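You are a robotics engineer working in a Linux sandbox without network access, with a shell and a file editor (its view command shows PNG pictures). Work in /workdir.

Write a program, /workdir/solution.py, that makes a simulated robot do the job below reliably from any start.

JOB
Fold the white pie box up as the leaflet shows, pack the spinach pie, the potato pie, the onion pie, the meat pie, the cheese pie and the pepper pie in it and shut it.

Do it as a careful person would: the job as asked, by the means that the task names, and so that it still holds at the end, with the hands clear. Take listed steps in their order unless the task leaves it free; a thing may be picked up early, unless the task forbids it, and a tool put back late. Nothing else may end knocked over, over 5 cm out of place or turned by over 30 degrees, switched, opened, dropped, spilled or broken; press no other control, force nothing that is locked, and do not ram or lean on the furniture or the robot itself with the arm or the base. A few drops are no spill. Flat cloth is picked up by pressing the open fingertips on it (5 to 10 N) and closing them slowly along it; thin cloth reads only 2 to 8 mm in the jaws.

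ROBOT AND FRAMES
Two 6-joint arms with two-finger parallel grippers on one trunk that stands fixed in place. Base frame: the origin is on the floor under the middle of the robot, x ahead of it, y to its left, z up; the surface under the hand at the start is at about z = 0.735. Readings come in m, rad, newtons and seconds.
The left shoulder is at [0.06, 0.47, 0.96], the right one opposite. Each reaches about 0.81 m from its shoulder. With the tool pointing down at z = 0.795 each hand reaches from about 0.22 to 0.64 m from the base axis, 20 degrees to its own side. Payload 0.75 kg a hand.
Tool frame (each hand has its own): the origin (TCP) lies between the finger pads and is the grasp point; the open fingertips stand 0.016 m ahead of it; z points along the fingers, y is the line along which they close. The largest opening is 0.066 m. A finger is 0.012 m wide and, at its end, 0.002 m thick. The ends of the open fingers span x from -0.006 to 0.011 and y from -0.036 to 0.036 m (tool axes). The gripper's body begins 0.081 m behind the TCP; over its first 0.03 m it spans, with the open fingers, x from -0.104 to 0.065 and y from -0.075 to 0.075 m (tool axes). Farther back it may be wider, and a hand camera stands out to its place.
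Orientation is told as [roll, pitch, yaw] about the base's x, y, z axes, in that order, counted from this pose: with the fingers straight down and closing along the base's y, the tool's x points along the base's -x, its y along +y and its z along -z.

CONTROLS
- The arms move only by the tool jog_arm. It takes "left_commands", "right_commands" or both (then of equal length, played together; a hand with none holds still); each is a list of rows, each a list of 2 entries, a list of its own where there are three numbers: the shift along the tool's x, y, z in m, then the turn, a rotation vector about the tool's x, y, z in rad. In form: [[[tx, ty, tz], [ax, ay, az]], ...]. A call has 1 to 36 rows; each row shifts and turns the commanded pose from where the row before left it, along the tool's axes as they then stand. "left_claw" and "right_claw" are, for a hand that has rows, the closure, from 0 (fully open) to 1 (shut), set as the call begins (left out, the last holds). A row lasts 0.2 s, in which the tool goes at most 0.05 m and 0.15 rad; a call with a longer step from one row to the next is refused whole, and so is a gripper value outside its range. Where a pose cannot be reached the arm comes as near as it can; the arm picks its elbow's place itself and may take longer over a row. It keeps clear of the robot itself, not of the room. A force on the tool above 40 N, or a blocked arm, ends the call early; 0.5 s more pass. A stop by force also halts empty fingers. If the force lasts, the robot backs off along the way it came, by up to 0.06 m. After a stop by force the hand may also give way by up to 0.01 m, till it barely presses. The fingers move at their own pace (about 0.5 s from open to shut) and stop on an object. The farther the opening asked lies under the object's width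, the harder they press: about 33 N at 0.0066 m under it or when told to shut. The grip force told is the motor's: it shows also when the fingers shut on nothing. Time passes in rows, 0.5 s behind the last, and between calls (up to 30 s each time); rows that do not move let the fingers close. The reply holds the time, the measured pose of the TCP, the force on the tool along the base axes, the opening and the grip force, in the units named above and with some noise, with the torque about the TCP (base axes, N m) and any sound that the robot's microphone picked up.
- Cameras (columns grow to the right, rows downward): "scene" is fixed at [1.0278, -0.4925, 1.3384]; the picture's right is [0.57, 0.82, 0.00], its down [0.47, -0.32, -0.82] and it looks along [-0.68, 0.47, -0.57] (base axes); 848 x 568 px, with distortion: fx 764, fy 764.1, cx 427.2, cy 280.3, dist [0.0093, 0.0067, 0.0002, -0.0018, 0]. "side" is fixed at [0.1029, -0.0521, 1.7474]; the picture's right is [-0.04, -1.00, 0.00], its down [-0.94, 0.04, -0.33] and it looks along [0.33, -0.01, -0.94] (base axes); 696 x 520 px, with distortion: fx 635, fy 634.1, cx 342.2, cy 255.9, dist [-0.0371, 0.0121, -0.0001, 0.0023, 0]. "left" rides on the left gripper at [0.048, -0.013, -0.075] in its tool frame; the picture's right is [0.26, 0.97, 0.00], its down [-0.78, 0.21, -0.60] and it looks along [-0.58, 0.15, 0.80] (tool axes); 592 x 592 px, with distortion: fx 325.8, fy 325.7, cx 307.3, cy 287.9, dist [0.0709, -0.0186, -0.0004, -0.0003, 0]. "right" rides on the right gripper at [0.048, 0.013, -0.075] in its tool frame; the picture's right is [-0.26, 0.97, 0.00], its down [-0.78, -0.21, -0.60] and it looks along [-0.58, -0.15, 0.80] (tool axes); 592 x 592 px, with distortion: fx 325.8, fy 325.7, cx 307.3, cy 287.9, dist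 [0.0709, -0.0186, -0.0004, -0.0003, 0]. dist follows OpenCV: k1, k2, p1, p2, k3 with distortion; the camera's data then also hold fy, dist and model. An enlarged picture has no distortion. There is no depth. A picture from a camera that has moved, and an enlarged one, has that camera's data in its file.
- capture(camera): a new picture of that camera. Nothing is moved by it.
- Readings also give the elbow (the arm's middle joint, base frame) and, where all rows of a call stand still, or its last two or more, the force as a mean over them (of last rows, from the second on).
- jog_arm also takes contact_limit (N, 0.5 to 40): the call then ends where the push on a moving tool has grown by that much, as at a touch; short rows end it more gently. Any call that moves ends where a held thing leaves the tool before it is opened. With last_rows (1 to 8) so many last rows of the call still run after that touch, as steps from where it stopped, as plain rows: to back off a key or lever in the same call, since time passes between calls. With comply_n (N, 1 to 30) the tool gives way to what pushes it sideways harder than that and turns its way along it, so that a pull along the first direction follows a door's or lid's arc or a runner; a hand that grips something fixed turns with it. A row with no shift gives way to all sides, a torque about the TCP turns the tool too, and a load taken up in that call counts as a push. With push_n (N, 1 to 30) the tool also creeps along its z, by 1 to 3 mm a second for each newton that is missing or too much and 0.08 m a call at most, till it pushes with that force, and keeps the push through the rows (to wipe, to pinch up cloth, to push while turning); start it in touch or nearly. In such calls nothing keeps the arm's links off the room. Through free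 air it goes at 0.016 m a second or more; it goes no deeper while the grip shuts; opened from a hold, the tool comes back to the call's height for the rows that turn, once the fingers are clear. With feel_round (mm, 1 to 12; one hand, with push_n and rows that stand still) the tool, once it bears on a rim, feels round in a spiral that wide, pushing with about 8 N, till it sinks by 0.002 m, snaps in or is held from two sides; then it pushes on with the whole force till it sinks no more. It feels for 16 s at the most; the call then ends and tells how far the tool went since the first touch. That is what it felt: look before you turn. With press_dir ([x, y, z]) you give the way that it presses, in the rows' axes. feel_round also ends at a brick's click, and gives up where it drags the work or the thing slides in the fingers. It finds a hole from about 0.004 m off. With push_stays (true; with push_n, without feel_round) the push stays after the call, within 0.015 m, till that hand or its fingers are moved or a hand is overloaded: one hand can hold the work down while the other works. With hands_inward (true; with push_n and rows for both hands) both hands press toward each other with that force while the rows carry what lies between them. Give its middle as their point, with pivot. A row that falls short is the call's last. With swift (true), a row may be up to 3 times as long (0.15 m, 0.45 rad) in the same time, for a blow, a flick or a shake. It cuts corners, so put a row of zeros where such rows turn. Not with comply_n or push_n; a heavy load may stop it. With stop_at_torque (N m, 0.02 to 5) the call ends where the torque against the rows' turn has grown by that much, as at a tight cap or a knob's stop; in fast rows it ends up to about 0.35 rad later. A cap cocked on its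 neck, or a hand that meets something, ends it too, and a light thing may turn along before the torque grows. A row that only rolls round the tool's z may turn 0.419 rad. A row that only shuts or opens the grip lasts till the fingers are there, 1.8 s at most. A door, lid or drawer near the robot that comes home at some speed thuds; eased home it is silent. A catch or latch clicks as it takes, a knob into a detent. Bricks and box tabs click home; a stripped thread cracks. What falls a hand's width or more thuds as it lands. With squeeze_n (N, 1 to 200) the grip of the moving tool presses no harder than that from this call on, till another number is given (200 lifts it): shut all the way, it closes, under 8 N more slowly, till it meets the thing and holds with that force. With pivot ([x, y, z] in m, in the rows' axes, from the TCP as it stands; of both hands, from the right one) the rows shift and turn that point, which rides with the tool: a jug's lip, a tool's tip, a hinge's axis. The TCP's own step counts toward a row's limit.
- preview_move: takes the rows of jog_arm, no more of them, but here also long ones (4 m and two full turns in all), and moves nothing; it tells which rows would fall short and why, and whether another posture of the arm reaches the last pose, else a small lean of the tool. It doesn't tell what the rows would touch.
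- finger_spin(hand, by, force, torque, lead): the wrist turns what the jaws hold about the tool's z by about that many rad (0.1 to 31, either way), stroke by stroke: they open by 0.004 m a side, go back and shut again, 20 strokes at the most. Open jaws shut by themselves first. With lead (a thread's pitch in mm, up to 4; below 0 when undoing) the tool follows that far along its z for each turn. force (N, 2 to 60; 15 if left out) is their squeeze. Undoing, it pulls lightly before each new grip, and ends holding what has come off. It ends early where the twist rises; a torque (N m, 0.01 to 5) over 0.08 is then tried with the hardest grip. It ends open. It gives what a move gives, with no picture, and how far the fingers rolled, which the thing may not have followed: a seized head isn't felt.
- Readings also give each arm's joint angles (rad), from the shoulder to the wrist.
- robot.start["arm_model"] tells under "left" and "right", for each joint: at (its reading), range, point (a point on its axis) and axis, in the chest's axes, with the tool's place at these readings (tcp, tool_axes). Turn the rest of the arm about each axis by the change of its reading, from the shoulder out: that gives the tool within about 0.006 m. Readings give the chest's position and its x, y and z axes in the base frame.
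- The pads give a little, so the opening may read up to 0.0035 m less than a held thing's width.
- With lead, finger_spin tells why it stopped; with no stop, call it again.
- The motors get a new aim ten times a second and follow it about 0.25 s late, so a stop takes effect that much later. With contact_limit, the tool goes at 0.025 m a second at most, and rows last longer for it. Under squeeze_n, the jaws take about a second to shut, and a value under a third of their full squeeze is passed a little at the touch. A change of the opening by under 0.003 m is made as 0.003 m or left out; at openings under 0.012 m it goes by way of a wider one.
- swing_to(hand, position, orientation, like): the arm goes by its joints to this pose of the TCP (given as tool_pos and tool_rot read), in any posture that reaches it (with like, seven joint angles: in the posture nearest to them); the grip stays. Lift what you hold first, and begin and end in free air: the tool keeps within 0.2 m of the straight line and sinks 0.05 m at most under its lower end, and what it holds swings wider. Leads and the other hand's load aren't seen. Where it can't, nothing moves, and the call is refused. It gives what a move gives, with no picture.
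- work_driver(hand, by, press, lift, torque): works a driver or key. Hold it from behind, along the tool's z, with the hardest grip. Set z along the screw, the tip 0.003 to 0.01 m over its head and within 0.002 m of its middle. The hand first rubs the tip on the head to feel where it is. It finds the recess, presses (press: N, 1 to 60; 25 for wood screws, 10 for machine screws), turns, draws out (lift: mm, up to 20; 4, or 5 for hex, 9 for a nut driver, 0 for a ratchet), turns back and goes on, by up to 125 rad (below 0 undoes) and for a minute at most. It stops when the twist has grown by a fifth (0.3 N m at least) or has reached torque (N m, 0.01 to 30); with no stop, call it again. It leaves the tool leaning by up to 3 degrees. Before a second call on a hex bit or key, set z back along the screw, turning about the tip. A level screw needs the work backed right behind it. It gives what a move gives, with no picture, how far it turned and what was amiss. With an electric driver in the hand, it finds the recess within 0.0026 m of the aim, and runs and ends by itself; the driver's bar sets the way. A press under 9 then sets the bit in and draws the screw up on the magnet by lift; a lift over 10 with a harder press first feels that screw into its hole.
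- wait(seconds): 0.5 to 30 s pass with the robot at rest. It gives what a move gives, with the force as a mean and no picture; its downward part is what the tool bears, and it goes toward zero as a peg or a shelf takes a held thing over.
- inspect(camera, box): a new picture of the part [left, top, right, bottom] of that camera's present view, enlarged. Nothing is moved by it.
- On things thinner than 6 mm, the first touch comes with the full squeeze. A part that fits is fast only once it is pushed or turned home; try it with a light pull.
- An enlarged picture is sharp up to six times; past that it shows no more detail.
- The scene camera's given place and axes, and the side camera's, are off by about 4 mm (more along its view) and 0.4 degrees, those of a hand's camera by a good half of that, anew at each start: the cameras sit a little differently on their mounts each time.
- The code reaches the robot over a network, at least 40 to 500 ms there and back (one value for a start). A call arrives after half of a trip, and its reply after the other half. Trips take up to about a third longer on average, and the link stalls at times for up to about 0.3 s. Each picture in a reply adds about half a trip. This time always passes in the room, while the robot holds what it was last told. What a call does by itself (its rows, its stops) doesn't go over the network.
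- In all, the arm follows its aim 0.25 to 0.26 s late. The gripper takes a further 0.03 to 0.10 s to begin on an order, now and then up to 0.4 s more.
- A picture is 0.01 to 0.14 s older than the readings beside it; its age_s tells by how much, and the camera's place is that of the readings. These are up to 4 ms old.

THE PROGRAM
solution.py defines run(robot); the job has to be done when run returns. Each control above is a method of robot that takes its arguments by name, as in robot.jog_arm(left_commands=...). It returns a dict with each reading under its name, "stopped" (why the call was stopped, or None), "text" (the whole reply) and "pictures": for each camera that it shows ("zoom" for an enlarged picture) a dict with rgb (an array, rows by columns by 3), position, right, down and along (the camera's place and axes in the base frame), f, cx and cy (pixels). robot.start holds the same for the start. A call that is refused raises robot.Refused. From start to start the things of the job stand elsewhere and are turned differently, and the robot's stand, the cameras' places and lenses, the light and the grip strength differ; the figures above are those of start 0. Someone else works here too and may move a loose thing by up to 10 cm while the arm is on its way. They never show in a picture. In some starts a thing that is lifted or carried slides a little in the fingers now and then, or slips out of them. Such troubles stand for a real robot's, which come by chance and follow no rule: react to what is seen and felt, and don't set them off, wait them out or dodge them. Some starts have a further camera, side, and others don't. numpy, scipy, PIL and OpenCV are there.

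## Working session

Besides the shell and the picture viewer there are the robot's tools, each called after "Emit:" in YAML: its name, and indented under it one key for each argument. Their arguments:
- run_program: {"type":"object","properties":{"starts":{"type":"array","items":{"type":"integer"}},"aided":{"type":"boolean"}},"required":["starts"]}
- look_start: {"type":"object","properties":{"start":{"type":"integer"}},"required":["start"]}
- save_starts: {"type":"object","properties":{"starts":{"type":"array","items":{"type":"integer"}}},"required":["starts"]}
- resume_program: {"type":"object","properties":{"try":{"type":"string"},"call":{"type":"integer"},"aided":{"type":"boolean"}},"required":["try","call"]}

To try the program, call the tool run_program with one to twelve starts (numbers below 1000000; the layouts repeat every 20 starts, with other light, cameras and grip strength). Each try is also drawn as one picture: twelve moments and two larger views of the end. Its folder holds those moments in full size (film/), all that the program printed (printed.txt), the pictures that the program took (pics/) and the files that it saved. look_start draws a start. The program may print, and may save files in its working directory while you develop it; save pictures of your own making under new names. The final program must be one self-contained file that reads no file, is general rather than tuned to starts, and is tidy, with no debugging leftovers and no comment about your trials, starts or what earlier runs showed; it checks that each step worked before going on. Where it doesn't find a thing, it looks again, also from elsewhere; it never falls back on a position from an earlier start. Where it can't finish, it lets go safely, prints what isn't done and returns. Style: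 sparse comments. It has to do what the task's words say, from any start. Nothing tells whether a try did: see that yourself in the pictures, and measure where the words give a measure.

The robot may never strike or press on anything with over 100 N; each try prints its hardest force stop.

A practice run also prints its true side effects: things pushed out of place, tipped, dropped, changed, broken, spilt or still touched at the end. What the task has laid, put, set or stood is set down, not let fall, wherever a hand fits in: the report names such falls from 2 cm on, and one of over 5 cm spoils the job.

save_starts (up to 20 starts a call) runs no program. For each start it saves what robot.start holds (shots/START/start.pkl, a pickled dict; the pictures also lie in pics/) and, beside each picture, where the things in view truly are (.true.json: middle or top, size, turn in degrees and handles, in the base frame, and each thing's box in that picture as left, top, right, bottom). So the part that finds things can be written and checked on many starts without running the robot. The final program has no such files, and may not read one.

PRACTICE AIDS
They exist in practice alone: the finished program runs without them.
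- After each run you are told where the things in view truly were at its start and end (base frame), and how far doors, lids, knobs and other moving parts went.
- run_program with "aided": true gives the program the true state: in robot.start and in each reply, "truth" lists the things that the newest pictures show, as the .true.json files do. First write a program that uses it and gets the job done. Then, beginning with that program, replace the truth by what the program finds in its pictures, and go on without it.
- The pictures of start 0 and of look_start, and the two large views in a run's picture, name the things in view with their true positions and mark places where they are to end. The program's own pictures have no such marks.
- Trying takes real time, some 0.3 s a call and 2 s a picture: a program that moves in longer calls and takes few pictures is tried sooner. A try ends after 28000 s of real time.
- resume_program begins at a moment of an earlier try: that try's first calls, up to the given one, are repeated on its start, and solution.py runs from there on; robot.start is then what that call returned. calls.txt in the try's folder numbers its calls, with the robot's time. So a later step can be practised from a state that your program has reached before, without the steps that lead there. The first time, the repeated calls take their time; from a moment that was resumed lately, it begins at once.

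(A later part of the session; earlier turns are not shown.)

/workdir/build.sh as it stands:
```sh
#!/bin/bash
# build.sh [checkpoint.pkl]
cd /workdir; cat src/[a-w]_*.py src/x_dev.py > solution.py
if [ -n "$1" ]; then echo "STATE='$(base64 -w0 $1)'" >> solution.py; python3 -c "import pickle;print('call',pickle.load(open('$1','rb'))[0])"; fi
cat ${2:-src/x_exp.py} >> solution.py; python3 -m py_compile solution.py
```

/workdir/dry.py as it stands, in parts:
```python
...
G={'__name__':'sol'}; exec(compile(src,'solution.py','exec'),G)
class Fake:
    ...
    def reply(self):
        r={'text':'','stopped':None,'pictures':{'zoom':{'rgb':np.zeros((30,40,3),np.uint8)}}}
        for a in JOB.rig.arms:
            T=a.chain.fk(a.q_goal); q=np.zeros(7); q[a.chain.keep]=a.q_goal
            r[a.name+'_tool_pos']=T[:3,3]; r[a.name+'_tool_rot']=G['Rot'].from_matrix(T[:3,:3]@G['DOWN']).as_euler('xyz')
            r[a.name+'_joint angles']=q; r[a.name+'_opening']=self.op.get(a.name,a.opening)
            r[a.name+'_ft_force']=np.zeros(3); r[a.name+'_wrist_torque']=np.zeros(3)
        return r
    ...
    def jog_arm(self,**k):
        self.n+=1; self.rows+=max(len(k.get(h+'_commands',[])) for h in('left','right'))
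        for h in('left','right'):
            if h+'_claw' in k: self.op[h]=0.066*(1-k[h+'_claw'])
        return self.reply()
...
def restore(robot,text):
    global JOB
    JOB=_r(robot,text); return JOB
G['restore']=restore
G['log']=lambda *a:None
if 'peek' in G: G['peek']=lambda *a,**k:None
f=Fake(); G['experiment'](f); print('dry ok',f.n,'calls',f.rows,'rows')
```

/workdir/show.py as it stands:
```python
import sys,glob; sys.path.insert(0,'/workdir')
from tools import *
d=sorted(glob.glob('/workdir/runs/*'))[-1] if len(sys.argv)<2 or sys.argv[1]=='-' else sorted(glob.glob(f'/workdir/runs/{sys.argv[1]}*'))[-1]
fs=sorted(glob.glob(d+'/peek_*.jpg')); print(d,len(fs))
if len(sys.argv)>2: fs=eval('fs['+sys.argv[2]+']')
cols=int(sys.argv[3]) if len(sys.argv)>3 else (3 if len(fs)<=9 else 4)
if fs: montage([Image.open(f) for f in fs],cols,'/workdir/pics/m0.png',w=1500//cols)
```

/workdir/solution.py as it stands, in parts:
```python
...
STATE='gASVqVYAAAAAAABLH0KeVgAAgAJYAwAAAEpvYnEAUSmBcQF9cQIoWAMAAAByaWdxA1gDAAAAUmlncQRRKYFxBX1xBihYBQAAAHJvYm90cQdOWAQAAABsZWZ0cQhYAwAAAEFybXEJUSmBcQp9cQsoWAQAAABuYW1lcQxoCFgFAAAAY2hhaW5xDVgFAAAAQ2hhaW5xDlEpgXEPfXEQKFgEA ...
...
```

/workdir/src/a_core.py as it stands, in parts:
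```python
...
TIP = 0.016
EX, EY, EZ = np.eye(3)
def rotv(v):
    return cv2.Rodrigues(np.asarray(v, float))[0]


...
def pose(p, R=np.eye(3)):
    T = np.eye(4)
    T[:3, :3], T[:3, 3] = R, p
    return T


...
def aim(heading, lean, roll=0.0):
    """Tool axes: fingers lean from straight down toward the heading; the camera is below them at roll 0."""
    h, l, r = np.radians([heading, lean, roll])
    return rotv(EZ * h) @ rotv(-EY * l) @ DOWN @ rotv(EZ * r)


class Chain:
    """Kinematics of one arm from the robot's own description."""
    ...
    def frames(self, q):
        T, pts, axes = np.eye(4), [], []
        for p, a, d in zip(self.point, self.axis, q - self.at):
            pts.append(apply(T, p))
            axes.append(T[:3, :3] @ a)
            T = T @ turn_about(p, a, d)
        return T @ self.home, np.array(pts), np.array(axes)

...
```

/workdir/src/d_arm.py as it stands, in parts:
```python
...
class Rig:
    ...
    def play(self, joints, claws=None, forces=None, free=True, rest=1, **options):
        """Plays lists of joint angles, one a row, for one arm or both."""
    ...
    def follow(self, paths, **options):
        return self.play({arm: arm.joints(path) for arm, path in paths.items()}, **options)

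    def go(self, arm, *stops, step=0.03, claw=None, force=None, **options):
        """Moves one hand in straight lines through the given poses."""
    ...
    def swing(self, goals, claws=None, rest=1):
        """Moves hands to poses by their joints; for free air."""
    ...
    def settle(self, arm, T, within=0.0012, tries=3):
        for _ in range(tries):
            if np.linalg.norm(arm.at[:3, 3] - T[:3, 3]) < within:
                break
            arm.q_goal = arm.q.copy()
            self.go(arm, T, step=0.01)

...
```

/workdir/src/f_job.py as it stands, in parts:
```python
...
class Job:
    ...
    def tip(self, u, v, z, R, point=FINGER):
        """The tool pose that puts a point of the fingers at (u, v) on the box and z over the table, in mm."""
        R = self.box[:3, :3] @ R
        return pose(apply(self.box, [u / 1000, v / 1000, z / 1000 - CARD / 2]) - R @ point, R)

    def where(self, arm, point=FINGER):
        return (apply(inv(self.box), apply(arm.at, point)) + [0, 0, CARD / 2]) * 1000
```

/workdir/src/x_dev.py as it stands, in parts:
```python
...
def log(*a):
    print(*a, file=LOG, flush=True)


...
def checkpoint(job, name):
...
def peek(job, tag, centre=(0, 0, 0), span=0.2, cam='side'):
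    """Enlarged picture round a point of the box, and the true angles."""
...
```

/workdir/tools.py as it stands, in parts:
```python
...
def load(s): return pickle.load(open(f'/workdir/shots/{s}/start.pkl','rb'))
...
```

Emit:
resume_program:
  try: "007_start13"
  call: 31
  aided: true

```text
start 13: the program ran to its end; ended at 130 s after 39 calls; force stops 0; side effects: pie box is still touched; picture: runs/013_start13/film.png
truly, at the start (base frame, m): white pie box middle [0.437, 0.024, 0.736], turned -1.0 degrees; spinach pie middle [0.407, -0.229, 0.75], turned -99.0 degrees; white pie box inside top [0.437, 0.026, 0.738], turned -1.0 degrees; potato pie middle [0.487, -0.234, 0.75], turned -90.0 degrees; onion pie middle [0.567, -0.239, 0.75], turned -81.0 degrees; meat pie middle [0.406, -0.31, 0.75], turned -99.0 degrees; cheese pie middle [0.486, -0.314, 0.75], turned -90.0 degrees; pepper pie middle [0.566, -0.319, 0.75], turned -81.0 degrees; pierced wind cover middle [0.432, -0.455, 0.77], turned -90.0 degrees; baking tray middle [0.488, -0.274, 0.739], turned -93.0 degrees; bowl grommet middle [0.337, -0.45, 0.755], turned -90.0 degrees; brass shaft sleeve middle [0.332, -0.53, 0.775], turned -90.0 degrees; clay pipe bowl middle [0.412, -0.555, 0.772], turned -90.0 degrees; white pie box inner wall middle [0.433, -0.143, 0.736], turned to 0.0 degrees (shut 90.0, open 0.0); white pie box left side middle [0.323, 0.027, 0.736], turned to 0.0 degrees (shut 90.0, open 0.0); white pie box wall top middle [0.433, -0.119, 0.736], turned to 0.0 degrees (shut 90.0, open 0.0)
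truly, at the end (base frame, m): white pie box middle [0.443, 0.029, 0.736], turned 2.0 degrees; spinach pie middle [0.407, -0.229, 0.75], turned -99.0 degrees; white pie box inside top [0.443, 0.03, 0.738], turned 2.0 degrees; potato pie middle [0.487, -0.234, 0.75], turned -90.0 degrees; onion pie middle [0.567, -0.239, 0.75], turned -81.0 degrees; meat pie middle [0.406, -0.31, 0.75], turned -99.0 degrees; cheese pie middle [0.486, -0.314, 0.75], turned -90.0 degrees; pepper pie middle [0.566, -0.319, 0.75], turned -81.0 degrees; white pie box left side middle [0.33, 0.025, 0.737], turned to 1.0 degrees (shut 90.0, open 0.0); white pie box back wall middle [0.439, 0.147, 0.736], turned to 0.0 degrees (shut 90.0, open 0.0); white pie box left front ear middle [0.334, -0.095, 0.737], turned to -0.0 degrees (shut 90.0, open 0.0); white pie box left back ear middle [0.326, 0.142, 0.737], turned to 0.0 degrees (shut 90.0, open 0.0); white pie box front wall middle [0.447, -0.089, 0.737], turned to 0.0 degrees (shut 90.0, open 0.0); white pie box right side middle [0.556, 0.033, 0.737], turned to 0.0 degrees (shut 90.0, open 0.0); white pie box wall top middle [0.448, -0.114, 0.737], turned to -0.0 degrees (shut 90.0, open 0.0); white pie box right back ear middle [0.552, 0.15, 0.737], turned to 0.0 degrees (shut 90.0, open 0.0)
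truly, parts that move: white pie box inner wall turns from 90 (shut) to 0 (open) degrees: 0 at the start, 0 to 0 on the way, -0 at the end; white pie box left side turns from 90 (shut) to 0 (open) degrees: 0 at the start, 0 to 1 on the way, 1 at the end; white pie box wall top turns from 90 (shut) to 0 (open) degrees: 0 at the start, 0 to 0 on the way, -0 at the end; white pie box left lid wing turns from 90 (shut) to 0 (open) degrees: 0 at the start, 0 to 0 on the way, 0 at the end; white pie box lid flap turns from 90 (shut) to 0 (open) degrees: 0 at the start, 0 to 0 on the way, 0 at the end; white pie box lid turns from 90 (shut) to 0 (open) degrees: 0 at the start, 0 to 0 on the way, 0 at the end; white pie box left front ear turns from 90 (shut) to 0 (open) degrees: -0 at the start, -0 to -0 on the way, -0 at the end; white pie box back wall turns from 90 (shut) to 0 (open) degrees: -0 at the start, -0 to -0 on the way, 0 at the end
```

```bash
cd /workdir && cat $(ls -d runs/* | tail -1)/log.txt; python3 show.py
```

```text
L [-39.4  20.9   4. ]
L [-39.2  20.8   3.6]
R [-137.1  -21.     2.8]
R [-133.6  -20.7    2.3]
R [-126.6  -23.1    2.8] L [-35.6  23.5   3.9]
@ 44 touch [0.442, 0.028, 0.736] 2.0 0 {}
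R [-114.2  -30.6   12.8] L [-34.9  23.9   3.6]
@ 46 15 [0.443, 0.029, 0.736] 2.0 0 {'left side': 1.0}
R [-111.4  -26.4   30.7] L [-34.9  23.9   3.6]
@ 48 45 [0.443, 0.029, 0.736] 2.0 0 {'left side': 1.0}
R [-107.7  -21.5   28. ]
@ 50 push110 [0.443, 0.029, 0.736] 2.0 0 {'left side': 1.0}
@ 52 free110 [0.443, 0.029, 0.736] 2.0 0 {'left side': 1.0}
R [-91.  -20.1  26. ]
@ 54 push92 [0.443, 0.029, 0.736] 2.0 0 {'left side': 1.0}
@ 56 free92 [0.443, 0.029, 0.736] 2.0 0 {'left side': 1.0}
R [-82.1 -21.4  25.1]
@ 58 push82 [0.443, 0.029, 0.736] 2.0 0 {'left side': 1.0}
@ 60 free82 [0.443, 0.029, 0.736] 2.0 0 {'left side': 1.0}
R [-70.2 -20.8  23. ]
@ 62 push70 [0.443, 0.029, 0.736] 2.0 0 {'left side': 1.0}
@ 64 free70 [0.443, 0.029, 0.736] 2.0 0 {'left side': 1.0}
R [-63.5 -19.7  17.4]
@ 66 push62 [0.443, 0.029, 0.736] 2.0 0 {'left side': 1.0}
@ 68 free62 [0.443, 0.029, 0.736] 2.0 0 {'left side': 1.0}
@ 70 later [0.443, 0.029, 0.736] 2.0 0 {'left side': 1.0}
/workdir/runs/013_start13 14
```

View /workdir/pics/m0.png

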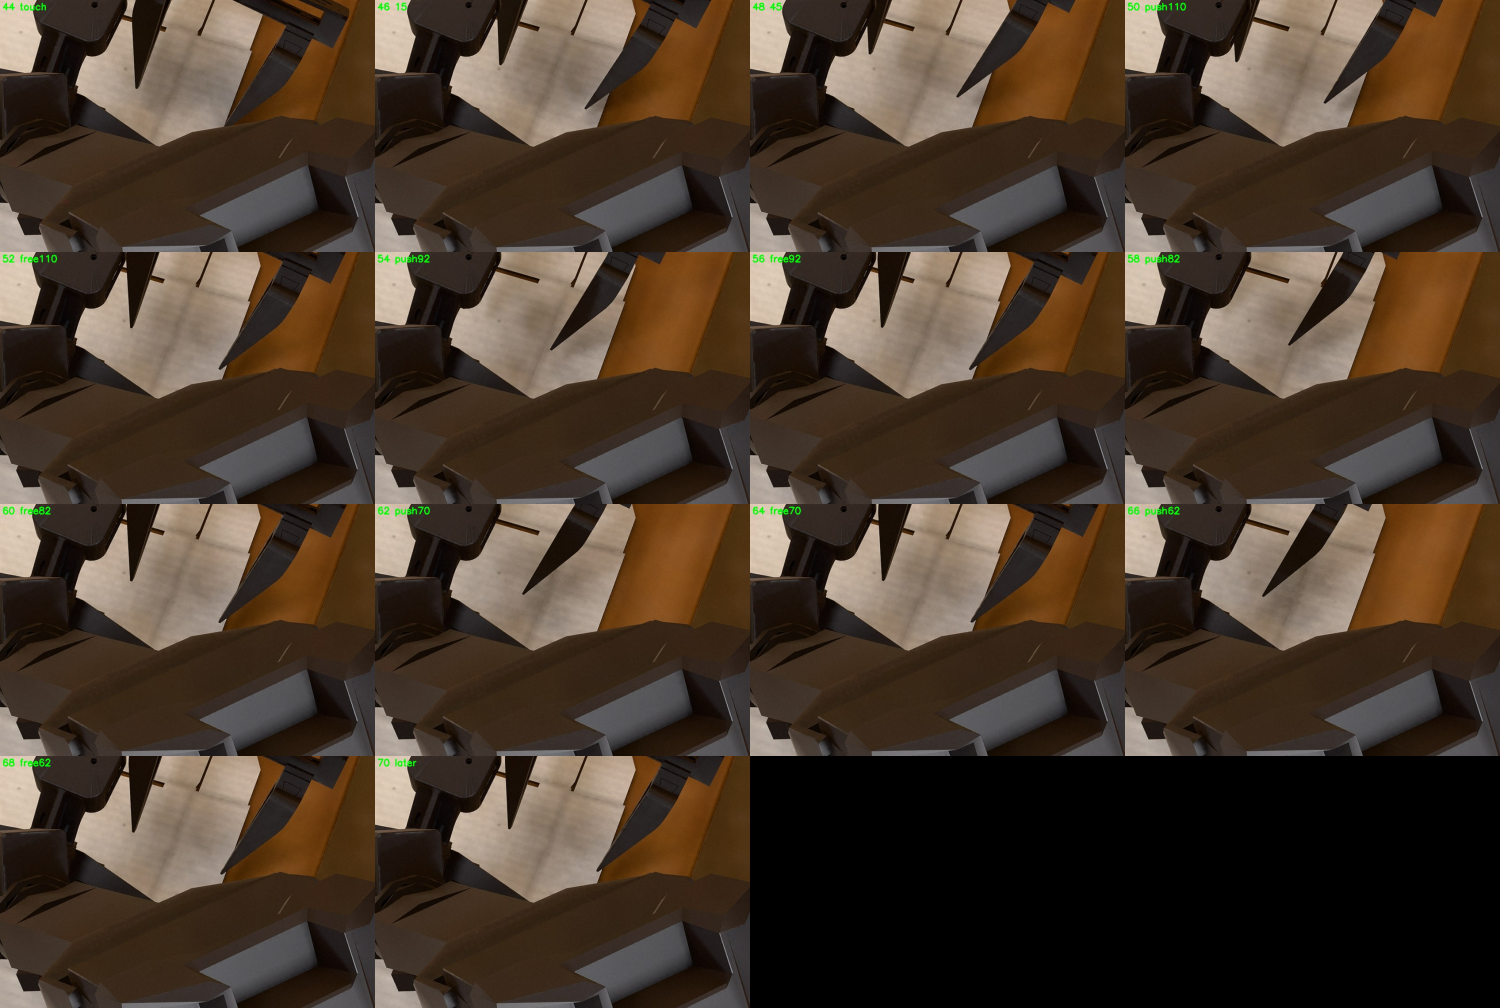

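```bash
cd /workdir && cat > src/x_exp.py <<'E'
def experiment(robot):
    job=restore(robot,STATE); rig=job.rig; L,R=job.left,job.right
    V=30; C=(110,V,0)
    R0=aim(-90,25); s=np.sign(R0[0,1])
    ori=lambda t: rotv(EY*np.radians(-t))@R0   # t>0: outer (+u) finger rises
    inner=lambda w=None: np.array([0.0079,-s*((L.opening if w is None else w)/2+0.0015),TIP])
    outer=lambda: np.array([0.0079,s*L.opening/2,TIP])
    def st(tag): log(tag,'in',job.where(L,inner()),'out',job.where(L,outer()),'w',round(L.opening*1000,1),rig.reply['left_grip_force'])
    T=job.tip(71,V,9,ori(-2.6),inner())
    rig.swing({L:pose([0,0,.04])@T},claws={L:0}); rig.go(L,T,step=0.01); rig.settle(L,T); st('over')
    rig.go(L,job.tip(71,V,3,ori(-2.6),inner()),step=0.002,free=False); st('down')
    F=[0,0,-12]
    rig.go(L,L.goal,force=F,rest=2); st('press')
    rig.play({L:[L.q_goal]*6},claws={L:1},forces={L:F},squeeze_n=4); st('shut'); peek(job,'shut',C,0.12,'scene')
    p=job.where(L,inner())
    for t0,t1 in ((-2.6,10),(10,25),(25,45)):
        rig.follow({L:[job.tip(p[0],V,3,ori(t),inner()) for t in np.linspace(t0,t1,6)[1:]]},forces={L:F}); st(f'tilt{t1}'); peek(job,f'tilt{t1}',C,0.12,'scene')
    rig.go(L,job.tip(p[0]+8,V,12,ori(25),inner()),claw=0,step=0.005); st('open'); peek(job,'open',C,0.12,'scene')
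    rig.go(L,job.tip(p[0]+8,V,60,ori(10),inner())); peek(job,'free',C,0.12,'scene')
    checkpoint(job,'a')
E
./build.sh runs/007_start13/ck_cal.pkl; sed -i "s/r\[a.name+'_ft_force'\]=np.zeros(3);/r[a.name+'_ft_force']=np.zeros(3); r[a.name+'_grip_force']=0;/; s/^G\['log'\]=lambda \*a:None/G['log']=lambda *a:None; G['checkpoint']=lambda *a:None/; s/self.op\[h\]=0.066\*(1-k\[h+'_claw'\])/self.op[h]=0.066*(1-k[h+'_claw']) if 'squeeze_n' not in k else 0.06/" dry.py; python3 dry.py 2>&1 | tail -3
```

```text
call 31
  File "solution.py", line 410, in joints
    raise Trouble(f'the {self.name} hand cannot reach {np.round(T[:3, 3], 3)}')
sol.Trouble: the left hand cannot reach [0.5 0.1 0.8]
```

Emit:
resume_program:
  try: "007_start13"
  call: 31
  aided: true

```text
start 13: the program ran to its end; ended at 67 s after 1 calls; force stops 0; side effects: none; picture: runs/014_start13/film.png
truly, at the start (base frame, m): white pie box middle [0.437, 0.024, 0.736], turned -1.0 degrees; spinach pie middle [0.407, -0.229, 0.75], turned -99.0 degrees; white pie box inside top [0.437, 0.026, 0.738], turned -1.0 degrees; potato pie middle [0.487, -0.234, 0.75], turned -90.0 degrees; onion pie middle [0.567, -0.239, 0.75], turned -81.0 degrees; meat pie middle [0.406, -0.31, 0.75], turned -99.0 degrees; cheese pie middle [0.486, -0.314, 0.75], turned -90.0 degrees; pepper pie middle [0.566, -0.319, 0.75], turned -81.0 degrees; pierced wind cover middle [0.432, -0.455, 0.77], turned -90.0 degrees; baking tray middle [0.488, -0.274, 0.739], turned -93.0 degrees; bowl grommet middle [0.337, -0.45, 0.755], turned -90.0 degrees; brass shaft sleeve middle [0.332, -0.53, 0.775], turned -90.0 degrees; clay pipe bowl middle [0.412, -0.555, 0.772], turned -90.0 degrees; white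 pie box inner wall middle [0.433, -0.143, 0.736], turned to 0.0 degrees (shut 90.0, open 0.0); white pie box left side middle [0.323, 0.027, 0.736], turned to 0.0 degrees (shut 90.0, open 0.0); white pie box wall top middle [0.433, -0.119, 0.736], turned to 0.0 degrees (shut 90.0, open 0.0)
truly, at the end (base frame, m): white pie box middle [0.437, 0.024, 0.736], turned -1.0 degrees; spinach pie middle [0.407, -0.229, 0.75], turned -99.0 degrees; white pie box inside top [0.437, 0.026, 0.738], turned -1.0 degrees; potato pie middle [0.487, -0.234, 0.75], turned -90.0 degrees; onion pie middle [0.567, -0.239, 0.75], turned -81.0 degrees; meat pie middle [0.406, -0.31, 0.75], turned -99.0 degrees; cheese pie middle [0.486, -0.314, 0.75], turned -90.0 degrees; pepper pie middle [0.566, -0.319, 0.75], turned -81.0 degrees; white pie box right side middle [0.55, 0.022, 0.736], turned to 0.0 degrees (shut 90.0, open 0.0); white pie box right back ear middle [0.552, 0.139, 0.736], turned to 0.0 degrees (shut 90.0, open 0.0); white pie box back wall middle [0.439, 0.143, 0.736], turned to -0.0 degrees (shut 90.0, open 0.0); white pie box right front ear middle [0.547, -0.098, 0.736], turned to -0.0 degrees (shut 90.0, open 0.0); white pie box front wall middle [0.434, -0.094, 0.736], turned to -0.0 degrees (shut 90.0, open 0.0); white pie box wall top middle [0.433, -0.119, 0.736], turned to 0.0 degrees (shut 90.0, open 0.0); white pie box right lid wing middle [0.545, 0.256, 0.736], turned to 0.0 degrees (shut 90.0, open 0.0); white pie box left side middle [0.323, 0.027, 0.736], turned to 0.0 degrees (shut 90.0, open 0.0)
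truly, parts that move: white pie box inner wall turns from 90 (shut) to 0 (open) degrees: 0 at the start, 0 to 0 on the way, 0 at the end; white pie box left side turns from 90 (shut) to 0 (open) degrees: 0 at the start, 0 to 0 on the way, 0 at the end; white pie box wall top turns from 90 (shut) to 0 (open) degrees: 0 at the start, 0 to 0 on the way, 0 at the end; white pie box left lid wing turns from 90 (shut) to 0 (open) degrees: 0 at the start, 0 to 0 on the way, 0 at the end; white pie box lid flap turns from 90 (shut) to 0 (open) degrees: 0 at the start, 0 to 0 on the way, 0 at the end; white pie box lid turns from 90 (shut) to 0 (open) degrees: 0 at the start, 0 to 0 on the way, 0 at the end; white pie box right side turns from 90 (shut) to 0 (open) degrees: 0 at the start, 0 to 0 on the way, 0 at the end; white pie box right back ear turns from 90 (shut) to 0 (open) degrees: 0 at the start, 0 to 0 on the way, 0 at the end
EXC
```

```bash
cd /workdir && cat $(ls -d runs/* | tail -1)/log.txt; python3 show.py
```

```text
Traceback (most recent call last):
  File "solution.py", line 740, in run
    experiment(robot)
    ~~~~~~~~~~^^^^^^^
  File "solution.py", line 758, in experiment
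    rig.swing({L:pose([0,0,.04])@T},claws={L:0}); rig.go(L,T,step=0.01); rig.settle(L,T); st('over')
                                                  ~~~~~~^^^^^^^^^^^^^^^
  File "solution.py", line 502, in go
    return self.follow({arm: path}, claws=None if claw is None else {arm: claw},
           ~~~~~~~~~~~^^^^^^^^^^^^^^^^^^^^^^^^^^^^^^^^^^^^^^^^^^^^^^^^^^^^^^^^^^
  File "solution.py", line 494, in follow
    return self.play({arm: arm.joints(path) for arm, path in paths.items()}, **options)
                           ~~~~~~~~~~^^^^^^
  File "solution.py", line 410, in joints
    raise Trouble(f'the {self.name} hand cannot reach {np.round(T[:3, 3], 3)}')
<run_path>.Trouble: the left hand cannot reach [0.5 0.1 0.8]

/workdir/runs/014_start13 0
```

View /workdir/pics/m0.png

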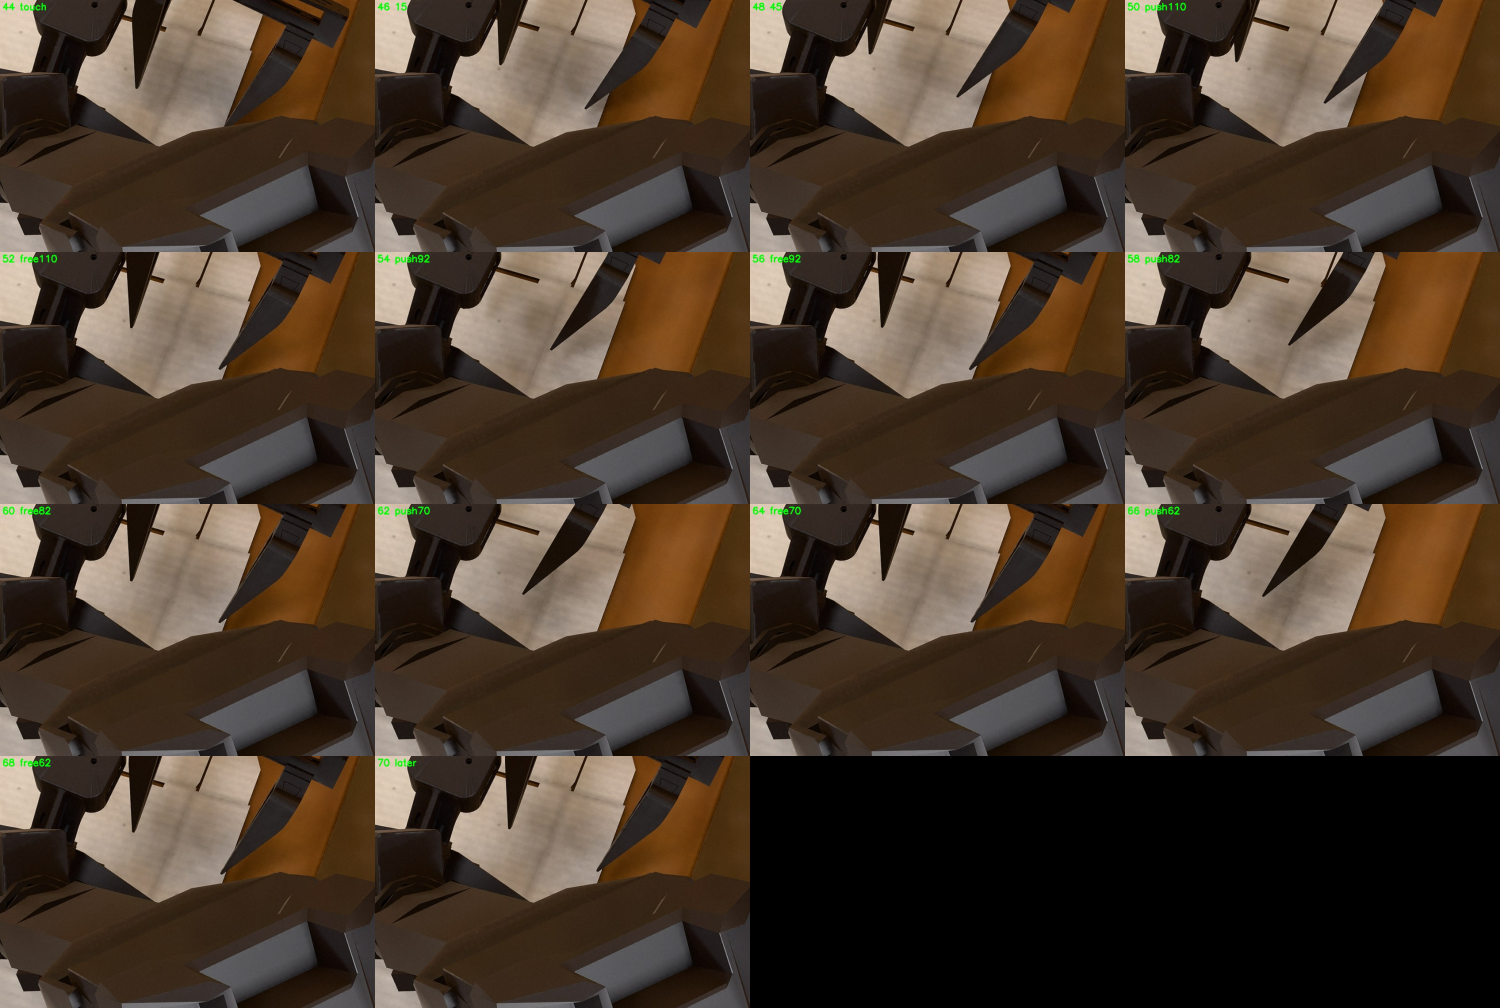

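```bash
cd /workdir && sed -i 's/V=30;/V=70;/; s/aim(-90,25)/aim(-90,28)/' src/x_exp.py; ./build.sh runs/007_start13/ck_cal.pkl; python3 dry.py 2>&1 | tail -1; python3 - <<'E'
import sys; sys.path.insert(0,'/workdir')
from tools import *
exec(open('/workdir/src/a_core.py').read())
s=load(13); c=Chain(s['arm_model']['left'],np.array(s['chest position'])); print(c.range, c.point.round(3), c.at)
E
```

```text
call 31
sol.Trouble: the left hand cannot reach [0.5 0.1 0.8]
[[-3.05433  3.05433]
 [-1.81514  1.22173]
 [ 0.03491  3.10669]
 [-3.05433  3.05433]
 [-1.8326   2.19911]
 [-3.05433  3.05433]] [[0.06  0.47  0.912]
 [0.06  0.47  0.96 ]
 [0.157 0.282 1.181]
 [0.246 0.112 1.237]
 [0.29  0.026 1.264]
 [0.29  0.028 1.16 ]] [1.09170e+00 5.67760e-01 7.21170e-01 1.22000e-03 1.86646e+00 1.09083e+00]
```

```bash
cd /workdir && python3 - <<'E'
import sys; sys.path.insert(0,'/workdir')
from tools import *
exec(open('/workdir/src/a_core.py').read())
s=load(13); c=Chain(s['arm_model']['left'],np.array(s['chest position']))
for z in (0.86,0.88,0.9,0.92,0.95,1.0):
    out=[]
    for q1 in (1.12,1.17,1.22):
        best=None
        for q2 in np.arange(0.035,3,0.002):
            p=c.frames(np.array([0,q1,q2,0,1,0]))[1][4]
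            if best is None or abs(p[2]-z)<best[0]: best=(abs(p[2]-z),round(p[0]-.06,3),round(q2,2))
        out.append(best[1:])
    print(z,out)
E
cat >> dry.py <<'E'
E
python3 - <<'E'
s=open('/workdir/dry.py').read()
s=s.replace("f=Fake(); G['experiment'](f); print('dry ok',f.n,'calls',f.rows,'rows')","""_a=G['Arm'].aims; M={}
def aims(self,qs,forces):
    m=M.setdefault(self.name,[np.full(6,9.),np.full(6,-9.)]); m[0]=np.minimum(m[0],np.min(qs,0)); m[1]=np.maximum(m[1],np.max(qs,0))
    return _a(self,qs,forces)
G['Arm'].aims=aims
f=Fake(); G['experiment'](f); np.set_printoptions(precision=2); print('dry ok',f.n,'calls',f.rows,'rows',M)""")
open('/workdir/dry.py','w').write(s)
E
sed -i 's/aim(-90,28)/aim(-90,35)/' src/x_exp.py; ./build.sh runs/007_start13/ck_cal.pkl; python3 dry.py 2>&1 | tail -5
```

```text
0.86 [(np.float64(0.538), np.float64(1.08)), (np.float64(0.047), np.float64(2.97)), (np.float64(0.041), np.float64(2.98))]
0.88 [(np.float64(0.551), np.float64(1.0)), (np.float64(0.563), np.float64(0.9)), (np.float64(0.574), np.float64(0.79))]
0.9 [(np.float64(0.562), np.float64(0.93)), (np.float64(0.573), np.float64(0.82)), (np.float64(0.582), np.float64(0.72))]
0.92 [(np.float64(0.572), np.float64(0.85)), (np.float64(0.581), np.float64(0.75)), (np.float64(0.589), np.float64(0.65))]
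0.95 [(np.float64(0.583), np.float64(0.75)), (np.float64(0.59), np.float64(0.65)), (np.float64(0.597), np.float64(0.54))]
1.0 [(np.float64(0.594), np.float64(0.58)), (np.float64(0.599), np.float64(0.48)), (np.float64(0.602), np.float64(0.38))]
call 31
    return self.play({arm: arm.joints(path) for arm, path in paths.items()}, **options)
                           ~~~~~~~~~~^^^^^^
  File "solution.py", line 410, in joints
    raise Trouble(f'the {self.name} hand cannot reach {np.round(T[:3, 3], 3)}')
sol.Trouble: the left hand cannot reach [0.5 0.1 0.8]
```

```bash
cd /workdir && sed -i "s/raise Trouble(f'the {self.name} hand cannot reach {np.round(T\[:3, 3\], 3)}')/raise Trouble(f'the {self.name} hand cannot reach {T[:3, 3].round(3).tolist()} {q.round(2).tolist()}')/" src/d_arm.py;  ./build.sh runs/007_start13/ck_cal.pkl; python3 dry.py 2>&1 | grep -E "line .* in experiment|Trouble:|dry ok" 
```

```text
call 31
    f=Fake(); G['experiment'](f); np.set_printoptions(precision=2); print('dry ok',f.n,'calls',f.rows,'rows',M)
  File "solution.py", line 765, in experiment
sol.Trouble: the left hand cannot reach [0.526, 0.094, 0.771] [0.61, 0.79, 1.63, 2.1, 0.25, -3.01]
```

```bash
cd /workdir && sed -i 's/ori=lambda t: .*/ori=lambda t: rotv(EY*np.radians(-t))@aim(-90,np.clip(28-max(t,0)*.8,0,28))/' src/x_exp.py;  cat > go.sh <<'E'
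#!/bin/bash
cd /workdir; ./build.sh "$@"; python3 dry.py 2>&1 | grep -E "line .* in experiment|Trouble:|dry ok|Error" | tail -3
E
chmod +x go.sh; cat > res.sh <<'E'
#!/bin/bash
cd /workdir; tail -n ${N:-80} $(ls -d runs/* | tail -1)/log.txt | cut -c1-260; python3 show.py "$@"
E
chmod +x res.sh; ./go.sh runs/007_start13/ck_cal.pkl
```

```text
call 31
dry ok 10 calls 73 rows {'left': [array([ 0.39, -0.12,  0.88, -1.15,  0.57, -1.29]), array([0.87, 1.09, 1.98, 0.53, 1.27, 0.21])]}
```

Emit:
resume_program:
  try: "007_start13"
  call: 31
  aided: true

```text
start 13: the program ran to its end; ended at 93 s after 19 calls; force stops 0; side effects: none; picture: runs/015_start13/film.png
truly, at the start (base frame, m): white pie box middle [0.437, 0.024, 0.736], turned -1.0 degrees; spinach pie middle [0.407, -0.229, 0.75], turned -99.0 degrees; white pie box inside top [0.437, 0.026, 0.738], turned -1.0 degrees; potato pie middle [0.487, -0.234, 0.75], turned -90.0 degrees; onion pie middle [0.567, -0.239, 0.75], turned -81.0 degrees; meat pie middle [0.406, -0.31, 0.75], turned -99.0 degrees; cheese pie middle [0.486, -0.314, 0.75], turned -90.0 degrees; pepper pie middle [0.566, -0.319, 0.75], turned -81.0 degrees; pierced wind cover middle [0.432, -0.455, 0.77], turned -90.0 degrees; baking tray middle [0.488, -0.274, 0.739], turned -93.0 degrees; bowl grommet middle [0.337, -0.45, 0.755], turned -90.0 degrees; brass shaft sleeve middle [0.332, -0.53, 0.775], turned -90.0 degrees; clay pipe bowl middle [0.412, -0.555, 0.772], turned -90.0 degrees; white pie box inner wall middle [0.433, -0.143, 0.736], turned to 0.0 degrees (shut 90.0, open 0.0); white pie box left side middle [0.323, 0.027, 0.736], turned to 0.0 degrees (shut 90.0, open 0.0); white pie box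 wall top middle [0.433, -0.119, 0.736], turned to 0.0 degrees (shut 90.0, open 0.0)
truly, at the end (base frame, m): white pie box middle [0.418, 0.025, 0.737], turned -3.0 degrees; spinach pie middle [0.407, -0.229, 0.75], turned -99.0 degrees; white pie box inside top [0.418, 0.026, 0.738], turned -3.0 degrees; potato pie middle [0.487, -0.234, 0.75], turned -90.0 degrees; onion pie middle [0.567, -0.239, 0.75], turned -81.0 degrees; meat pie middle [0.406, -0.31, 0.75], turned -99.0 degrees; cheese pie middle [0.486, -0.314, 0.75], turned -90.0 degrees; pepper pie middle [0.566, -0.319, 0.75], turned -81.0 degrees; white pie box right back ear middle [0.537, 0.136, 0.737], turned to 0.0 degrees (shut 90.0, open 0.0); white pie box right side middle [0.531, 0.018, 0.737], turned to 1.3 degrees (shut 90.0, open 0.0); white pie box back wall middle [0.424, 0.143, 0.736], turned to -0.0 degrees (shut 90.0, open 0.0); white pie box right lid wing middle [0.534, 0.253, 0.737], turned to 0.0 degrees (shut 90.0, open 0.0); white pie box right front ear middle [0.524, -0.102, 0.737], turned to 0.0 degrees (shut 90.0, open 0.0); white pie box lid middle [0.43, 0.256, 0.736], turned to 0.0 degrees (shut 90.0, open 0.0); pie box leaflet middle [0.785, 0.097, 0.868], turned -90.0 degrees; white pie box front wall middle [0.411, -0.094, 0.737], turned to 0.2 degrees (shut 90.0, open 0.0)
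truly, parts that move: white pie box inner wall turns from 90 (shut) to 0 (open) degrees: 0 at the start, 0 to 0 on the way, 0 at the end; white pie box left side turns from 90 (shut) to 0 (open) degrees: 0 at the start, 0 to 0 on the way, 0 at the end; white pie box wall top turns from 90 (shut) to 0 (open) degrees: 0 at the start, 0 to 0 on the way, 0 at the end; white pie box left lid wing turns from 90 (shut) to 0 (open) degrees: 0 at the start, 0 to 0 on the way, 0 at the end; white pie box lid flap turns from 90 (shut) to 0 (open) degrees: 0 at the start, 0 to 0 on the way, 0 at the end; white pie box lid turns from 90 (shut) to 0 (open) degrees: 0 at the start, 0 to 0 on the way, 0 at the end; white pie box right back ear turns from 90 (shut) to 0 (open) degrees: 0 at the start, 0 to 0 on the way, 0 at the end; white pie box right side turns from 90 (shut) to 0 (open) degrees: 0 at the start, 0 to 1.4 on the way, 1.3 at the end
```

```bash
cd /workdir && ./res.sh
```

```text
over in [70.9 69.3  9.6] out [138.5  69.3   6.6] w 66.1 0.0
down in [72.9 68.1  6. ] out [140.5  67.9   3.6] w 66.1 0.0
press in [72.1 72.2  3.1] out [139.3  71.7   1.5] w 65.8 0.2
shut in [73.7 73.1  2.7] out [134.4  71.9   1.6] w 59.2 4.3
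@ 40 shut [0.437, 0.027, 0.736] -1.0 0 {'right side': 0.6}
tilt10 in [77.7 76.   2.9] out [116.3  74.6   9.5] w 37.7 1.0
@ 42 tilt10 [0.44, 0.029, 0.736] -1.0 0 {'right side': 1.4}
tilt25 in [82.  75.2  4. ] out [83.4 75.2  4.6] w 0.0 6.9
@ 44 tilt25 [0.443, 0.028, 0.737] -1.0 0 {'right side': 1.4}
tilt45 in [72.1 73.2  2.5] out [73.2 73.3  3.5] w 0.0 6.0
@ 46 tilt45 [0.436, 0.028, 0.736] -1.0 0 {'right side': 1.4}
open in [53.3 67.4  3.1] out [114.1  67.   32. ] w 65.8 0.0
@ 48 open [0.418, 0.025, 0.736] -3.0 0 {'right side': 1.3}
@ 50 free [0.418, 0.025, 0.737] -3.0 0 {'right side': 1.3}
CHECKPOINT a 50
/workdir/runs/015_start13 6
```

View /workdir/pics/m0.png

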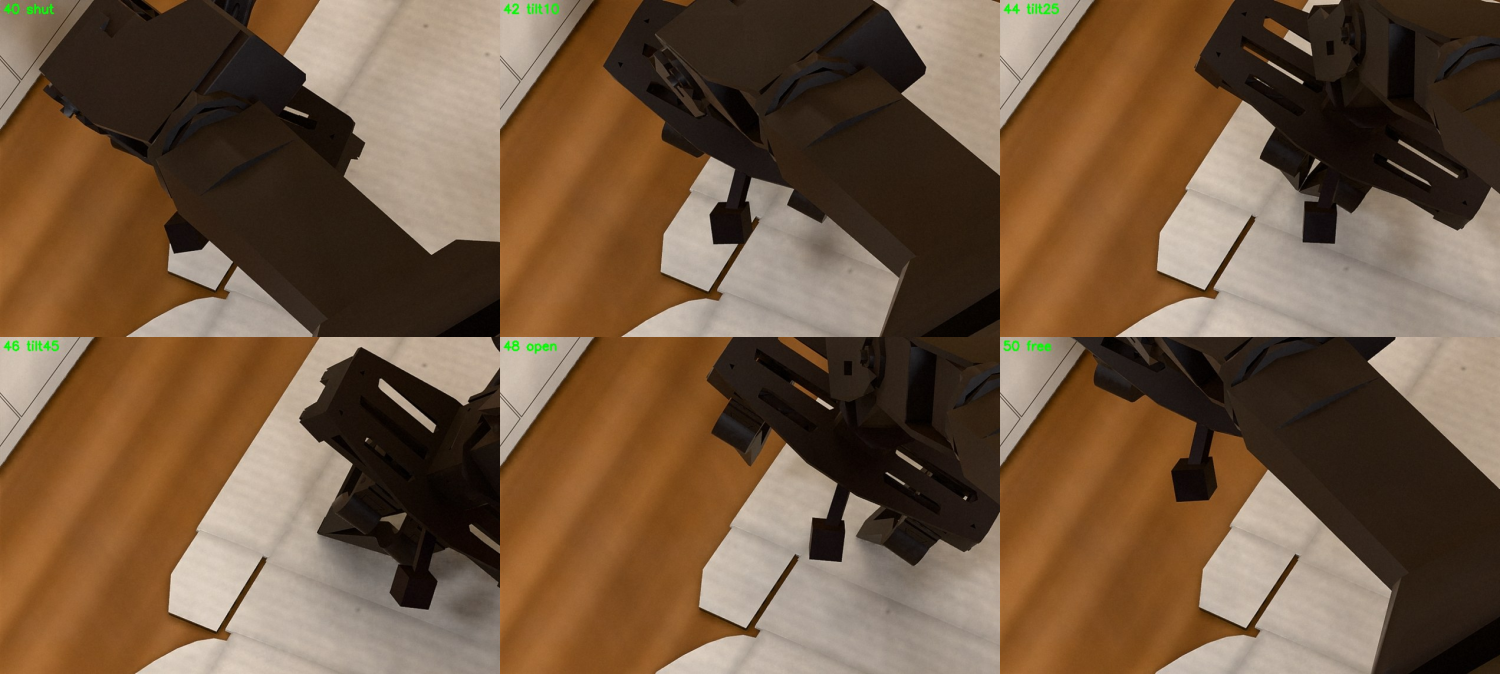

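```bash
cd /workdir && cat > src/x_exp.py <<'E'
def experiment(robot):
    job=restore(robot,STATE); rig=job.rig; L,R=job.left,job.right
    V=50; S=-1; C=(110*S,V,0)
    R0=aim(-90,15); s=np.sign(R0[0,1])*S
    ori=lambda t: rotv(EY*np.radians(-t*S))@R0
    inner=lambda w=None: np.array([0.0079,-s*((L.opening if w is None else w)/2+0.0015),TIP])
    outer=lambda: np.array([0.0079,s*L.opening/2,TIP])
    def st(tag): log(tag,'in',job.where(L,inner()),'out',job.where(L,outer()),'w',round(L.opening*1000,1),rig.reply['left_grip_force'],rig.reply['left_ft_force'])
    T=job.tip(70*S,V,9,ori(-3),inner())
    rig.swing({L:pose([0,0,.04])@T},claws={L:0}); rig.go(L,T,step=0.01); rig.settle(L,T); st('over')
    F=[0,0,-12]
    rig.go(L,job.tip(70*S,V,3,ori(-3),inner()),step=0.002,force=F,rest=2); st('press')
    def shut(w): rig.play({L:[L.q_goal]*2},claws={L:1-w/66},forces={L:F}); st(f'shut{w}')
    shut(58); peek(job,'shut',C,0.12,'side')
    p=job.where(L,inner())
    for t0,t1,w in ((-3,4,58),(4,10,58),(10,20,54),(20,35,54)):
        if w<56: shut(w)
        rig.follow({L:[job.tip(p[0],V,3,ori(t),inner()) for t in np.linspace(t0,t1,3)[1:]]},forces={L:F}); st(f'tilt{t1}'); peek(job,f'tilt{t1}',C,0.12,'side')
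    rig.go(L,job.tip(p[0]+12*S,V,20,ori(25),inner()),step=0.005); st('open'); peek(job,'open',C,0.12,'side')
    rig.go(L,job.tip(p[0]+8*S,V,60,ori(10),inner())); peek(job,'free',C,0.12,'side')
    checkpoint(job,'a')
E
./go.sh runs/007_start13/ck_cal.pkl
```

```text
call 31
dry ok 12 calls 57 rows {'left': [array([ 0.43, -0.12,  1.19,  0.01,  0.53, -1.01]), array([ 0.92,  0.94,  2.02,  0.6 ,  1.37, -0.31])]}
```

Emit:
resume_program:
  try: "007_start13"
  call: 31
  aided: true

```text
start 13: the program ran to its end; ended at 85 s after 22 calls; force stops 0; side effects: none; picture: runs/016_start13/film.png
truly, at the start (base frame, m): white pie box middle [0.437, 0.024, 0.736], turned -1.0 degrees; spinach pie middle [0.407, -0.229, 0.75], turned -99.0 degrees; white pie box inside top [0.437, 0.026, 0.738], turned -1.0 degrees; potato pie middle [0.487, -0.234, 0.75], turned -90.0 degrees; onion pie middle [0.567, -0.239, 0.75], turned -81.0 degrees; meat pie middle [0.406, -0.31, 0.75], turned -99.0 degrees; cheese pie middle [0.486, -0.314, 0.75], turned -90.0 degrees; pepper pie middle [0.566, -0.319, 0.75], turned -81.0 degrees; pierced wind cover middle [0.432, -0.455, 0.77], turned -90.0 degrees; baking tray middle [0.488, -0.274, 0.739], turned -93.0 degrees; bowl grommet middle [0.337, -0.45, 0.755], turned -90.0 degrees; brass shaft sleeve middle [0.332, -0.53, 0.775], turned -90.0 degrees; clay pipe bowl middle [0.412, -0.555, 0.772], turned -90.0 degrees; white pie box inner wall middle [0.433, -0.143, 0.736], turned to 0.0 degrees (shut 90.0, open 0.0); white pie box left side middle [0.323, 0.027, 0.736], turned to 0.0 degrees (shut 90.0, open 0.0); white pie box wall top middle [0.433, -0.119, 0.736], turned to 0.0 degrees (shut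 90.0, open 0.0)
truly, at the end (base frame, m): white pie box middle [0.434, 0.024, 0.737], turned -1.0 degrees; spinach pie middle [0.407, -0.229, 0.75], turned -99.0 degrees; white pie box inside top [0.434, 0.026, 0.738], turned -1.0 degrees; potato pie middle [0.487, -0.234, 0.75], turned -90.0 degrees; onion pie middle [0.567, -0.239, 0.75], turned -81.0 degrees; meat pie middle [0.406, -0.31, 0.75], turned -99.0 degrees; cheese pie middle [0.486, -0.314, 0.75], turned -90.0 degrees; pepper pie middle [0.566, -0.319, 0.75], turned -81.0 degrees; white pie box left side middle [0.321, 0.027, 0.737], turned to 0.0 degrees (shut 90.0, open 0.0); white pie box left back ear middle [0.324, 0.145, 0.737], turned to 0.0 degrees (shut 90.0, open 0.0); white pie box back wall middle [0.437, 0.143, 0.737], turned to -0.0 degrees (shut 90.0, open 0.0); white pie box left front ear middle [0.318, -0.093, 0.737], turned to 0.0 degrees (shut 90.0, open 0.0); white pie box left lid wing middle [0.336, 0.261, 0.737], turned to 0.0 degrees (shut 90.0, open 0.0); white pie box front wall middle [0.431, -0.094, 0.737], turned to 0.0 degrees (shut 90.0, open 0.0); white pie box lid middle [0.44, 0.256, 0.736], turned to 0.0 degrees (shut 90.0, open 0.0); white pie box wall top middle [0.431, -0.119, 0.737], turned to -0.0 degrees (shut 90.0, open 0.0)
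truly, parts that move: white pie box inner wall turns from 90 (shut) to 0 (open) degrees: 0 at the start, 0 to 0 on the way, 0 at the end; white pie box left side turns from 90 (shut) to 0 (open) degrees: 0 at the start, 0 to 0 on the way, 0 at the end; white pie box wall top turns from 90 (shut) to 0 (open) degrees: 0 at the start, 0 to 0 on the way, -0 at the end; white pie box left lid wing turns from 90 (shut) to 0 (open) degrees: 0 at the start, 0 to 0 on the way, 0 at the end; white pie box lid flap turns from 90 (shut) to 0 (open) degrees: 0 at the start, 0 to 0 on the way, 0 at the end; white pie box lid turns from 90 (shut) to 0 (open) degrees: 0 at the start, 0 to 0 on the way, 0 at the end; white pie box left back ear turns from 90 (shut) to 0 (open) degrees: 0 at the start, 0 to 0 on the way, 0 at the end; white pie box back wall turns from 90 (shut) to 0 (open) degrees: -0 at the start, -0 to -0 on the way, -0 at the end
```

```bash
cd /workdir && ./res.sh
```

```text
over in [-71.6  49.4   7.8] out [-139.1   49.7    4.6] w 66.1 0.0 [-6.4, 6.3, 3.7]
press in [-71.4  51.4   4.2] out [-138.9   51.9    1. ] w 66.1 0.1 [-4.4, 5.2, 19.1]
shut58 in [-78.   50.9   3.6] out [-138.6   51.8    0.9] w 59.2 4.2 [-6.8, 6.1, 23.8]
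@ 39 shut [0.434, 0.024, 0.736] -1.0 0 {}
tilt4 in [-78.3  50.8   3.3] out [-137.4   52.7    6.2] w 57.7 0.0 [-6.2, 4.3, 15.2]
@ 41 tilt4 [0.434, 0.024, 0.736] -1.0 0 {}
tilt10 in [-78.1  51.    3.3] out [-136.    53.6   11.8] w 57.1 0.0 [-7.6, 4.9, 16.2]
@ 43 tilt10 [0.434, 0.024, 0.736] -1.0 0 {}
shut54 in [-78.4  51.2   3.2] out [-132.9   53.7   11.1] w 53.6 0.1 [-5.6, 3.3, 15.2]
tilt20 in [-78.2  51.4   3. ] out [-129.7   53.9   19.1] w 52.5 0.1 [-13.4, 5.1, 19.5]
@ 46 tilt20 [0.434, 0.024, 0.736] -1.0 0 {}
shut54 in [-78.   51.4   3. ] out [-129.5   53.9   19.1] w 52.5 0.0 [-11.7, 5.1, 18.8]
tilt35 in [-76.9  51.5   2.7] out [-122.3   53.3   30.1] w 51.6 0.0 [-15.8, 4.3, 22.5]
@ 49 tilt35 [0.435, 0.024, 0.736] -1.0 0 {}
open in [-88.7  50.7  16.9] out [-139.1   50.6   40.5] w 54.2 0.0 [9.1, -9.3, -5.9]
@ 51 open [0.434, 0.024, 0.737] -1.0 0 {}
@ 53 free [0.434, 0.024, 0.737] -1.0 0 {}
CHECKPOINT a 53
/workdir/runs/016_start13 7
```

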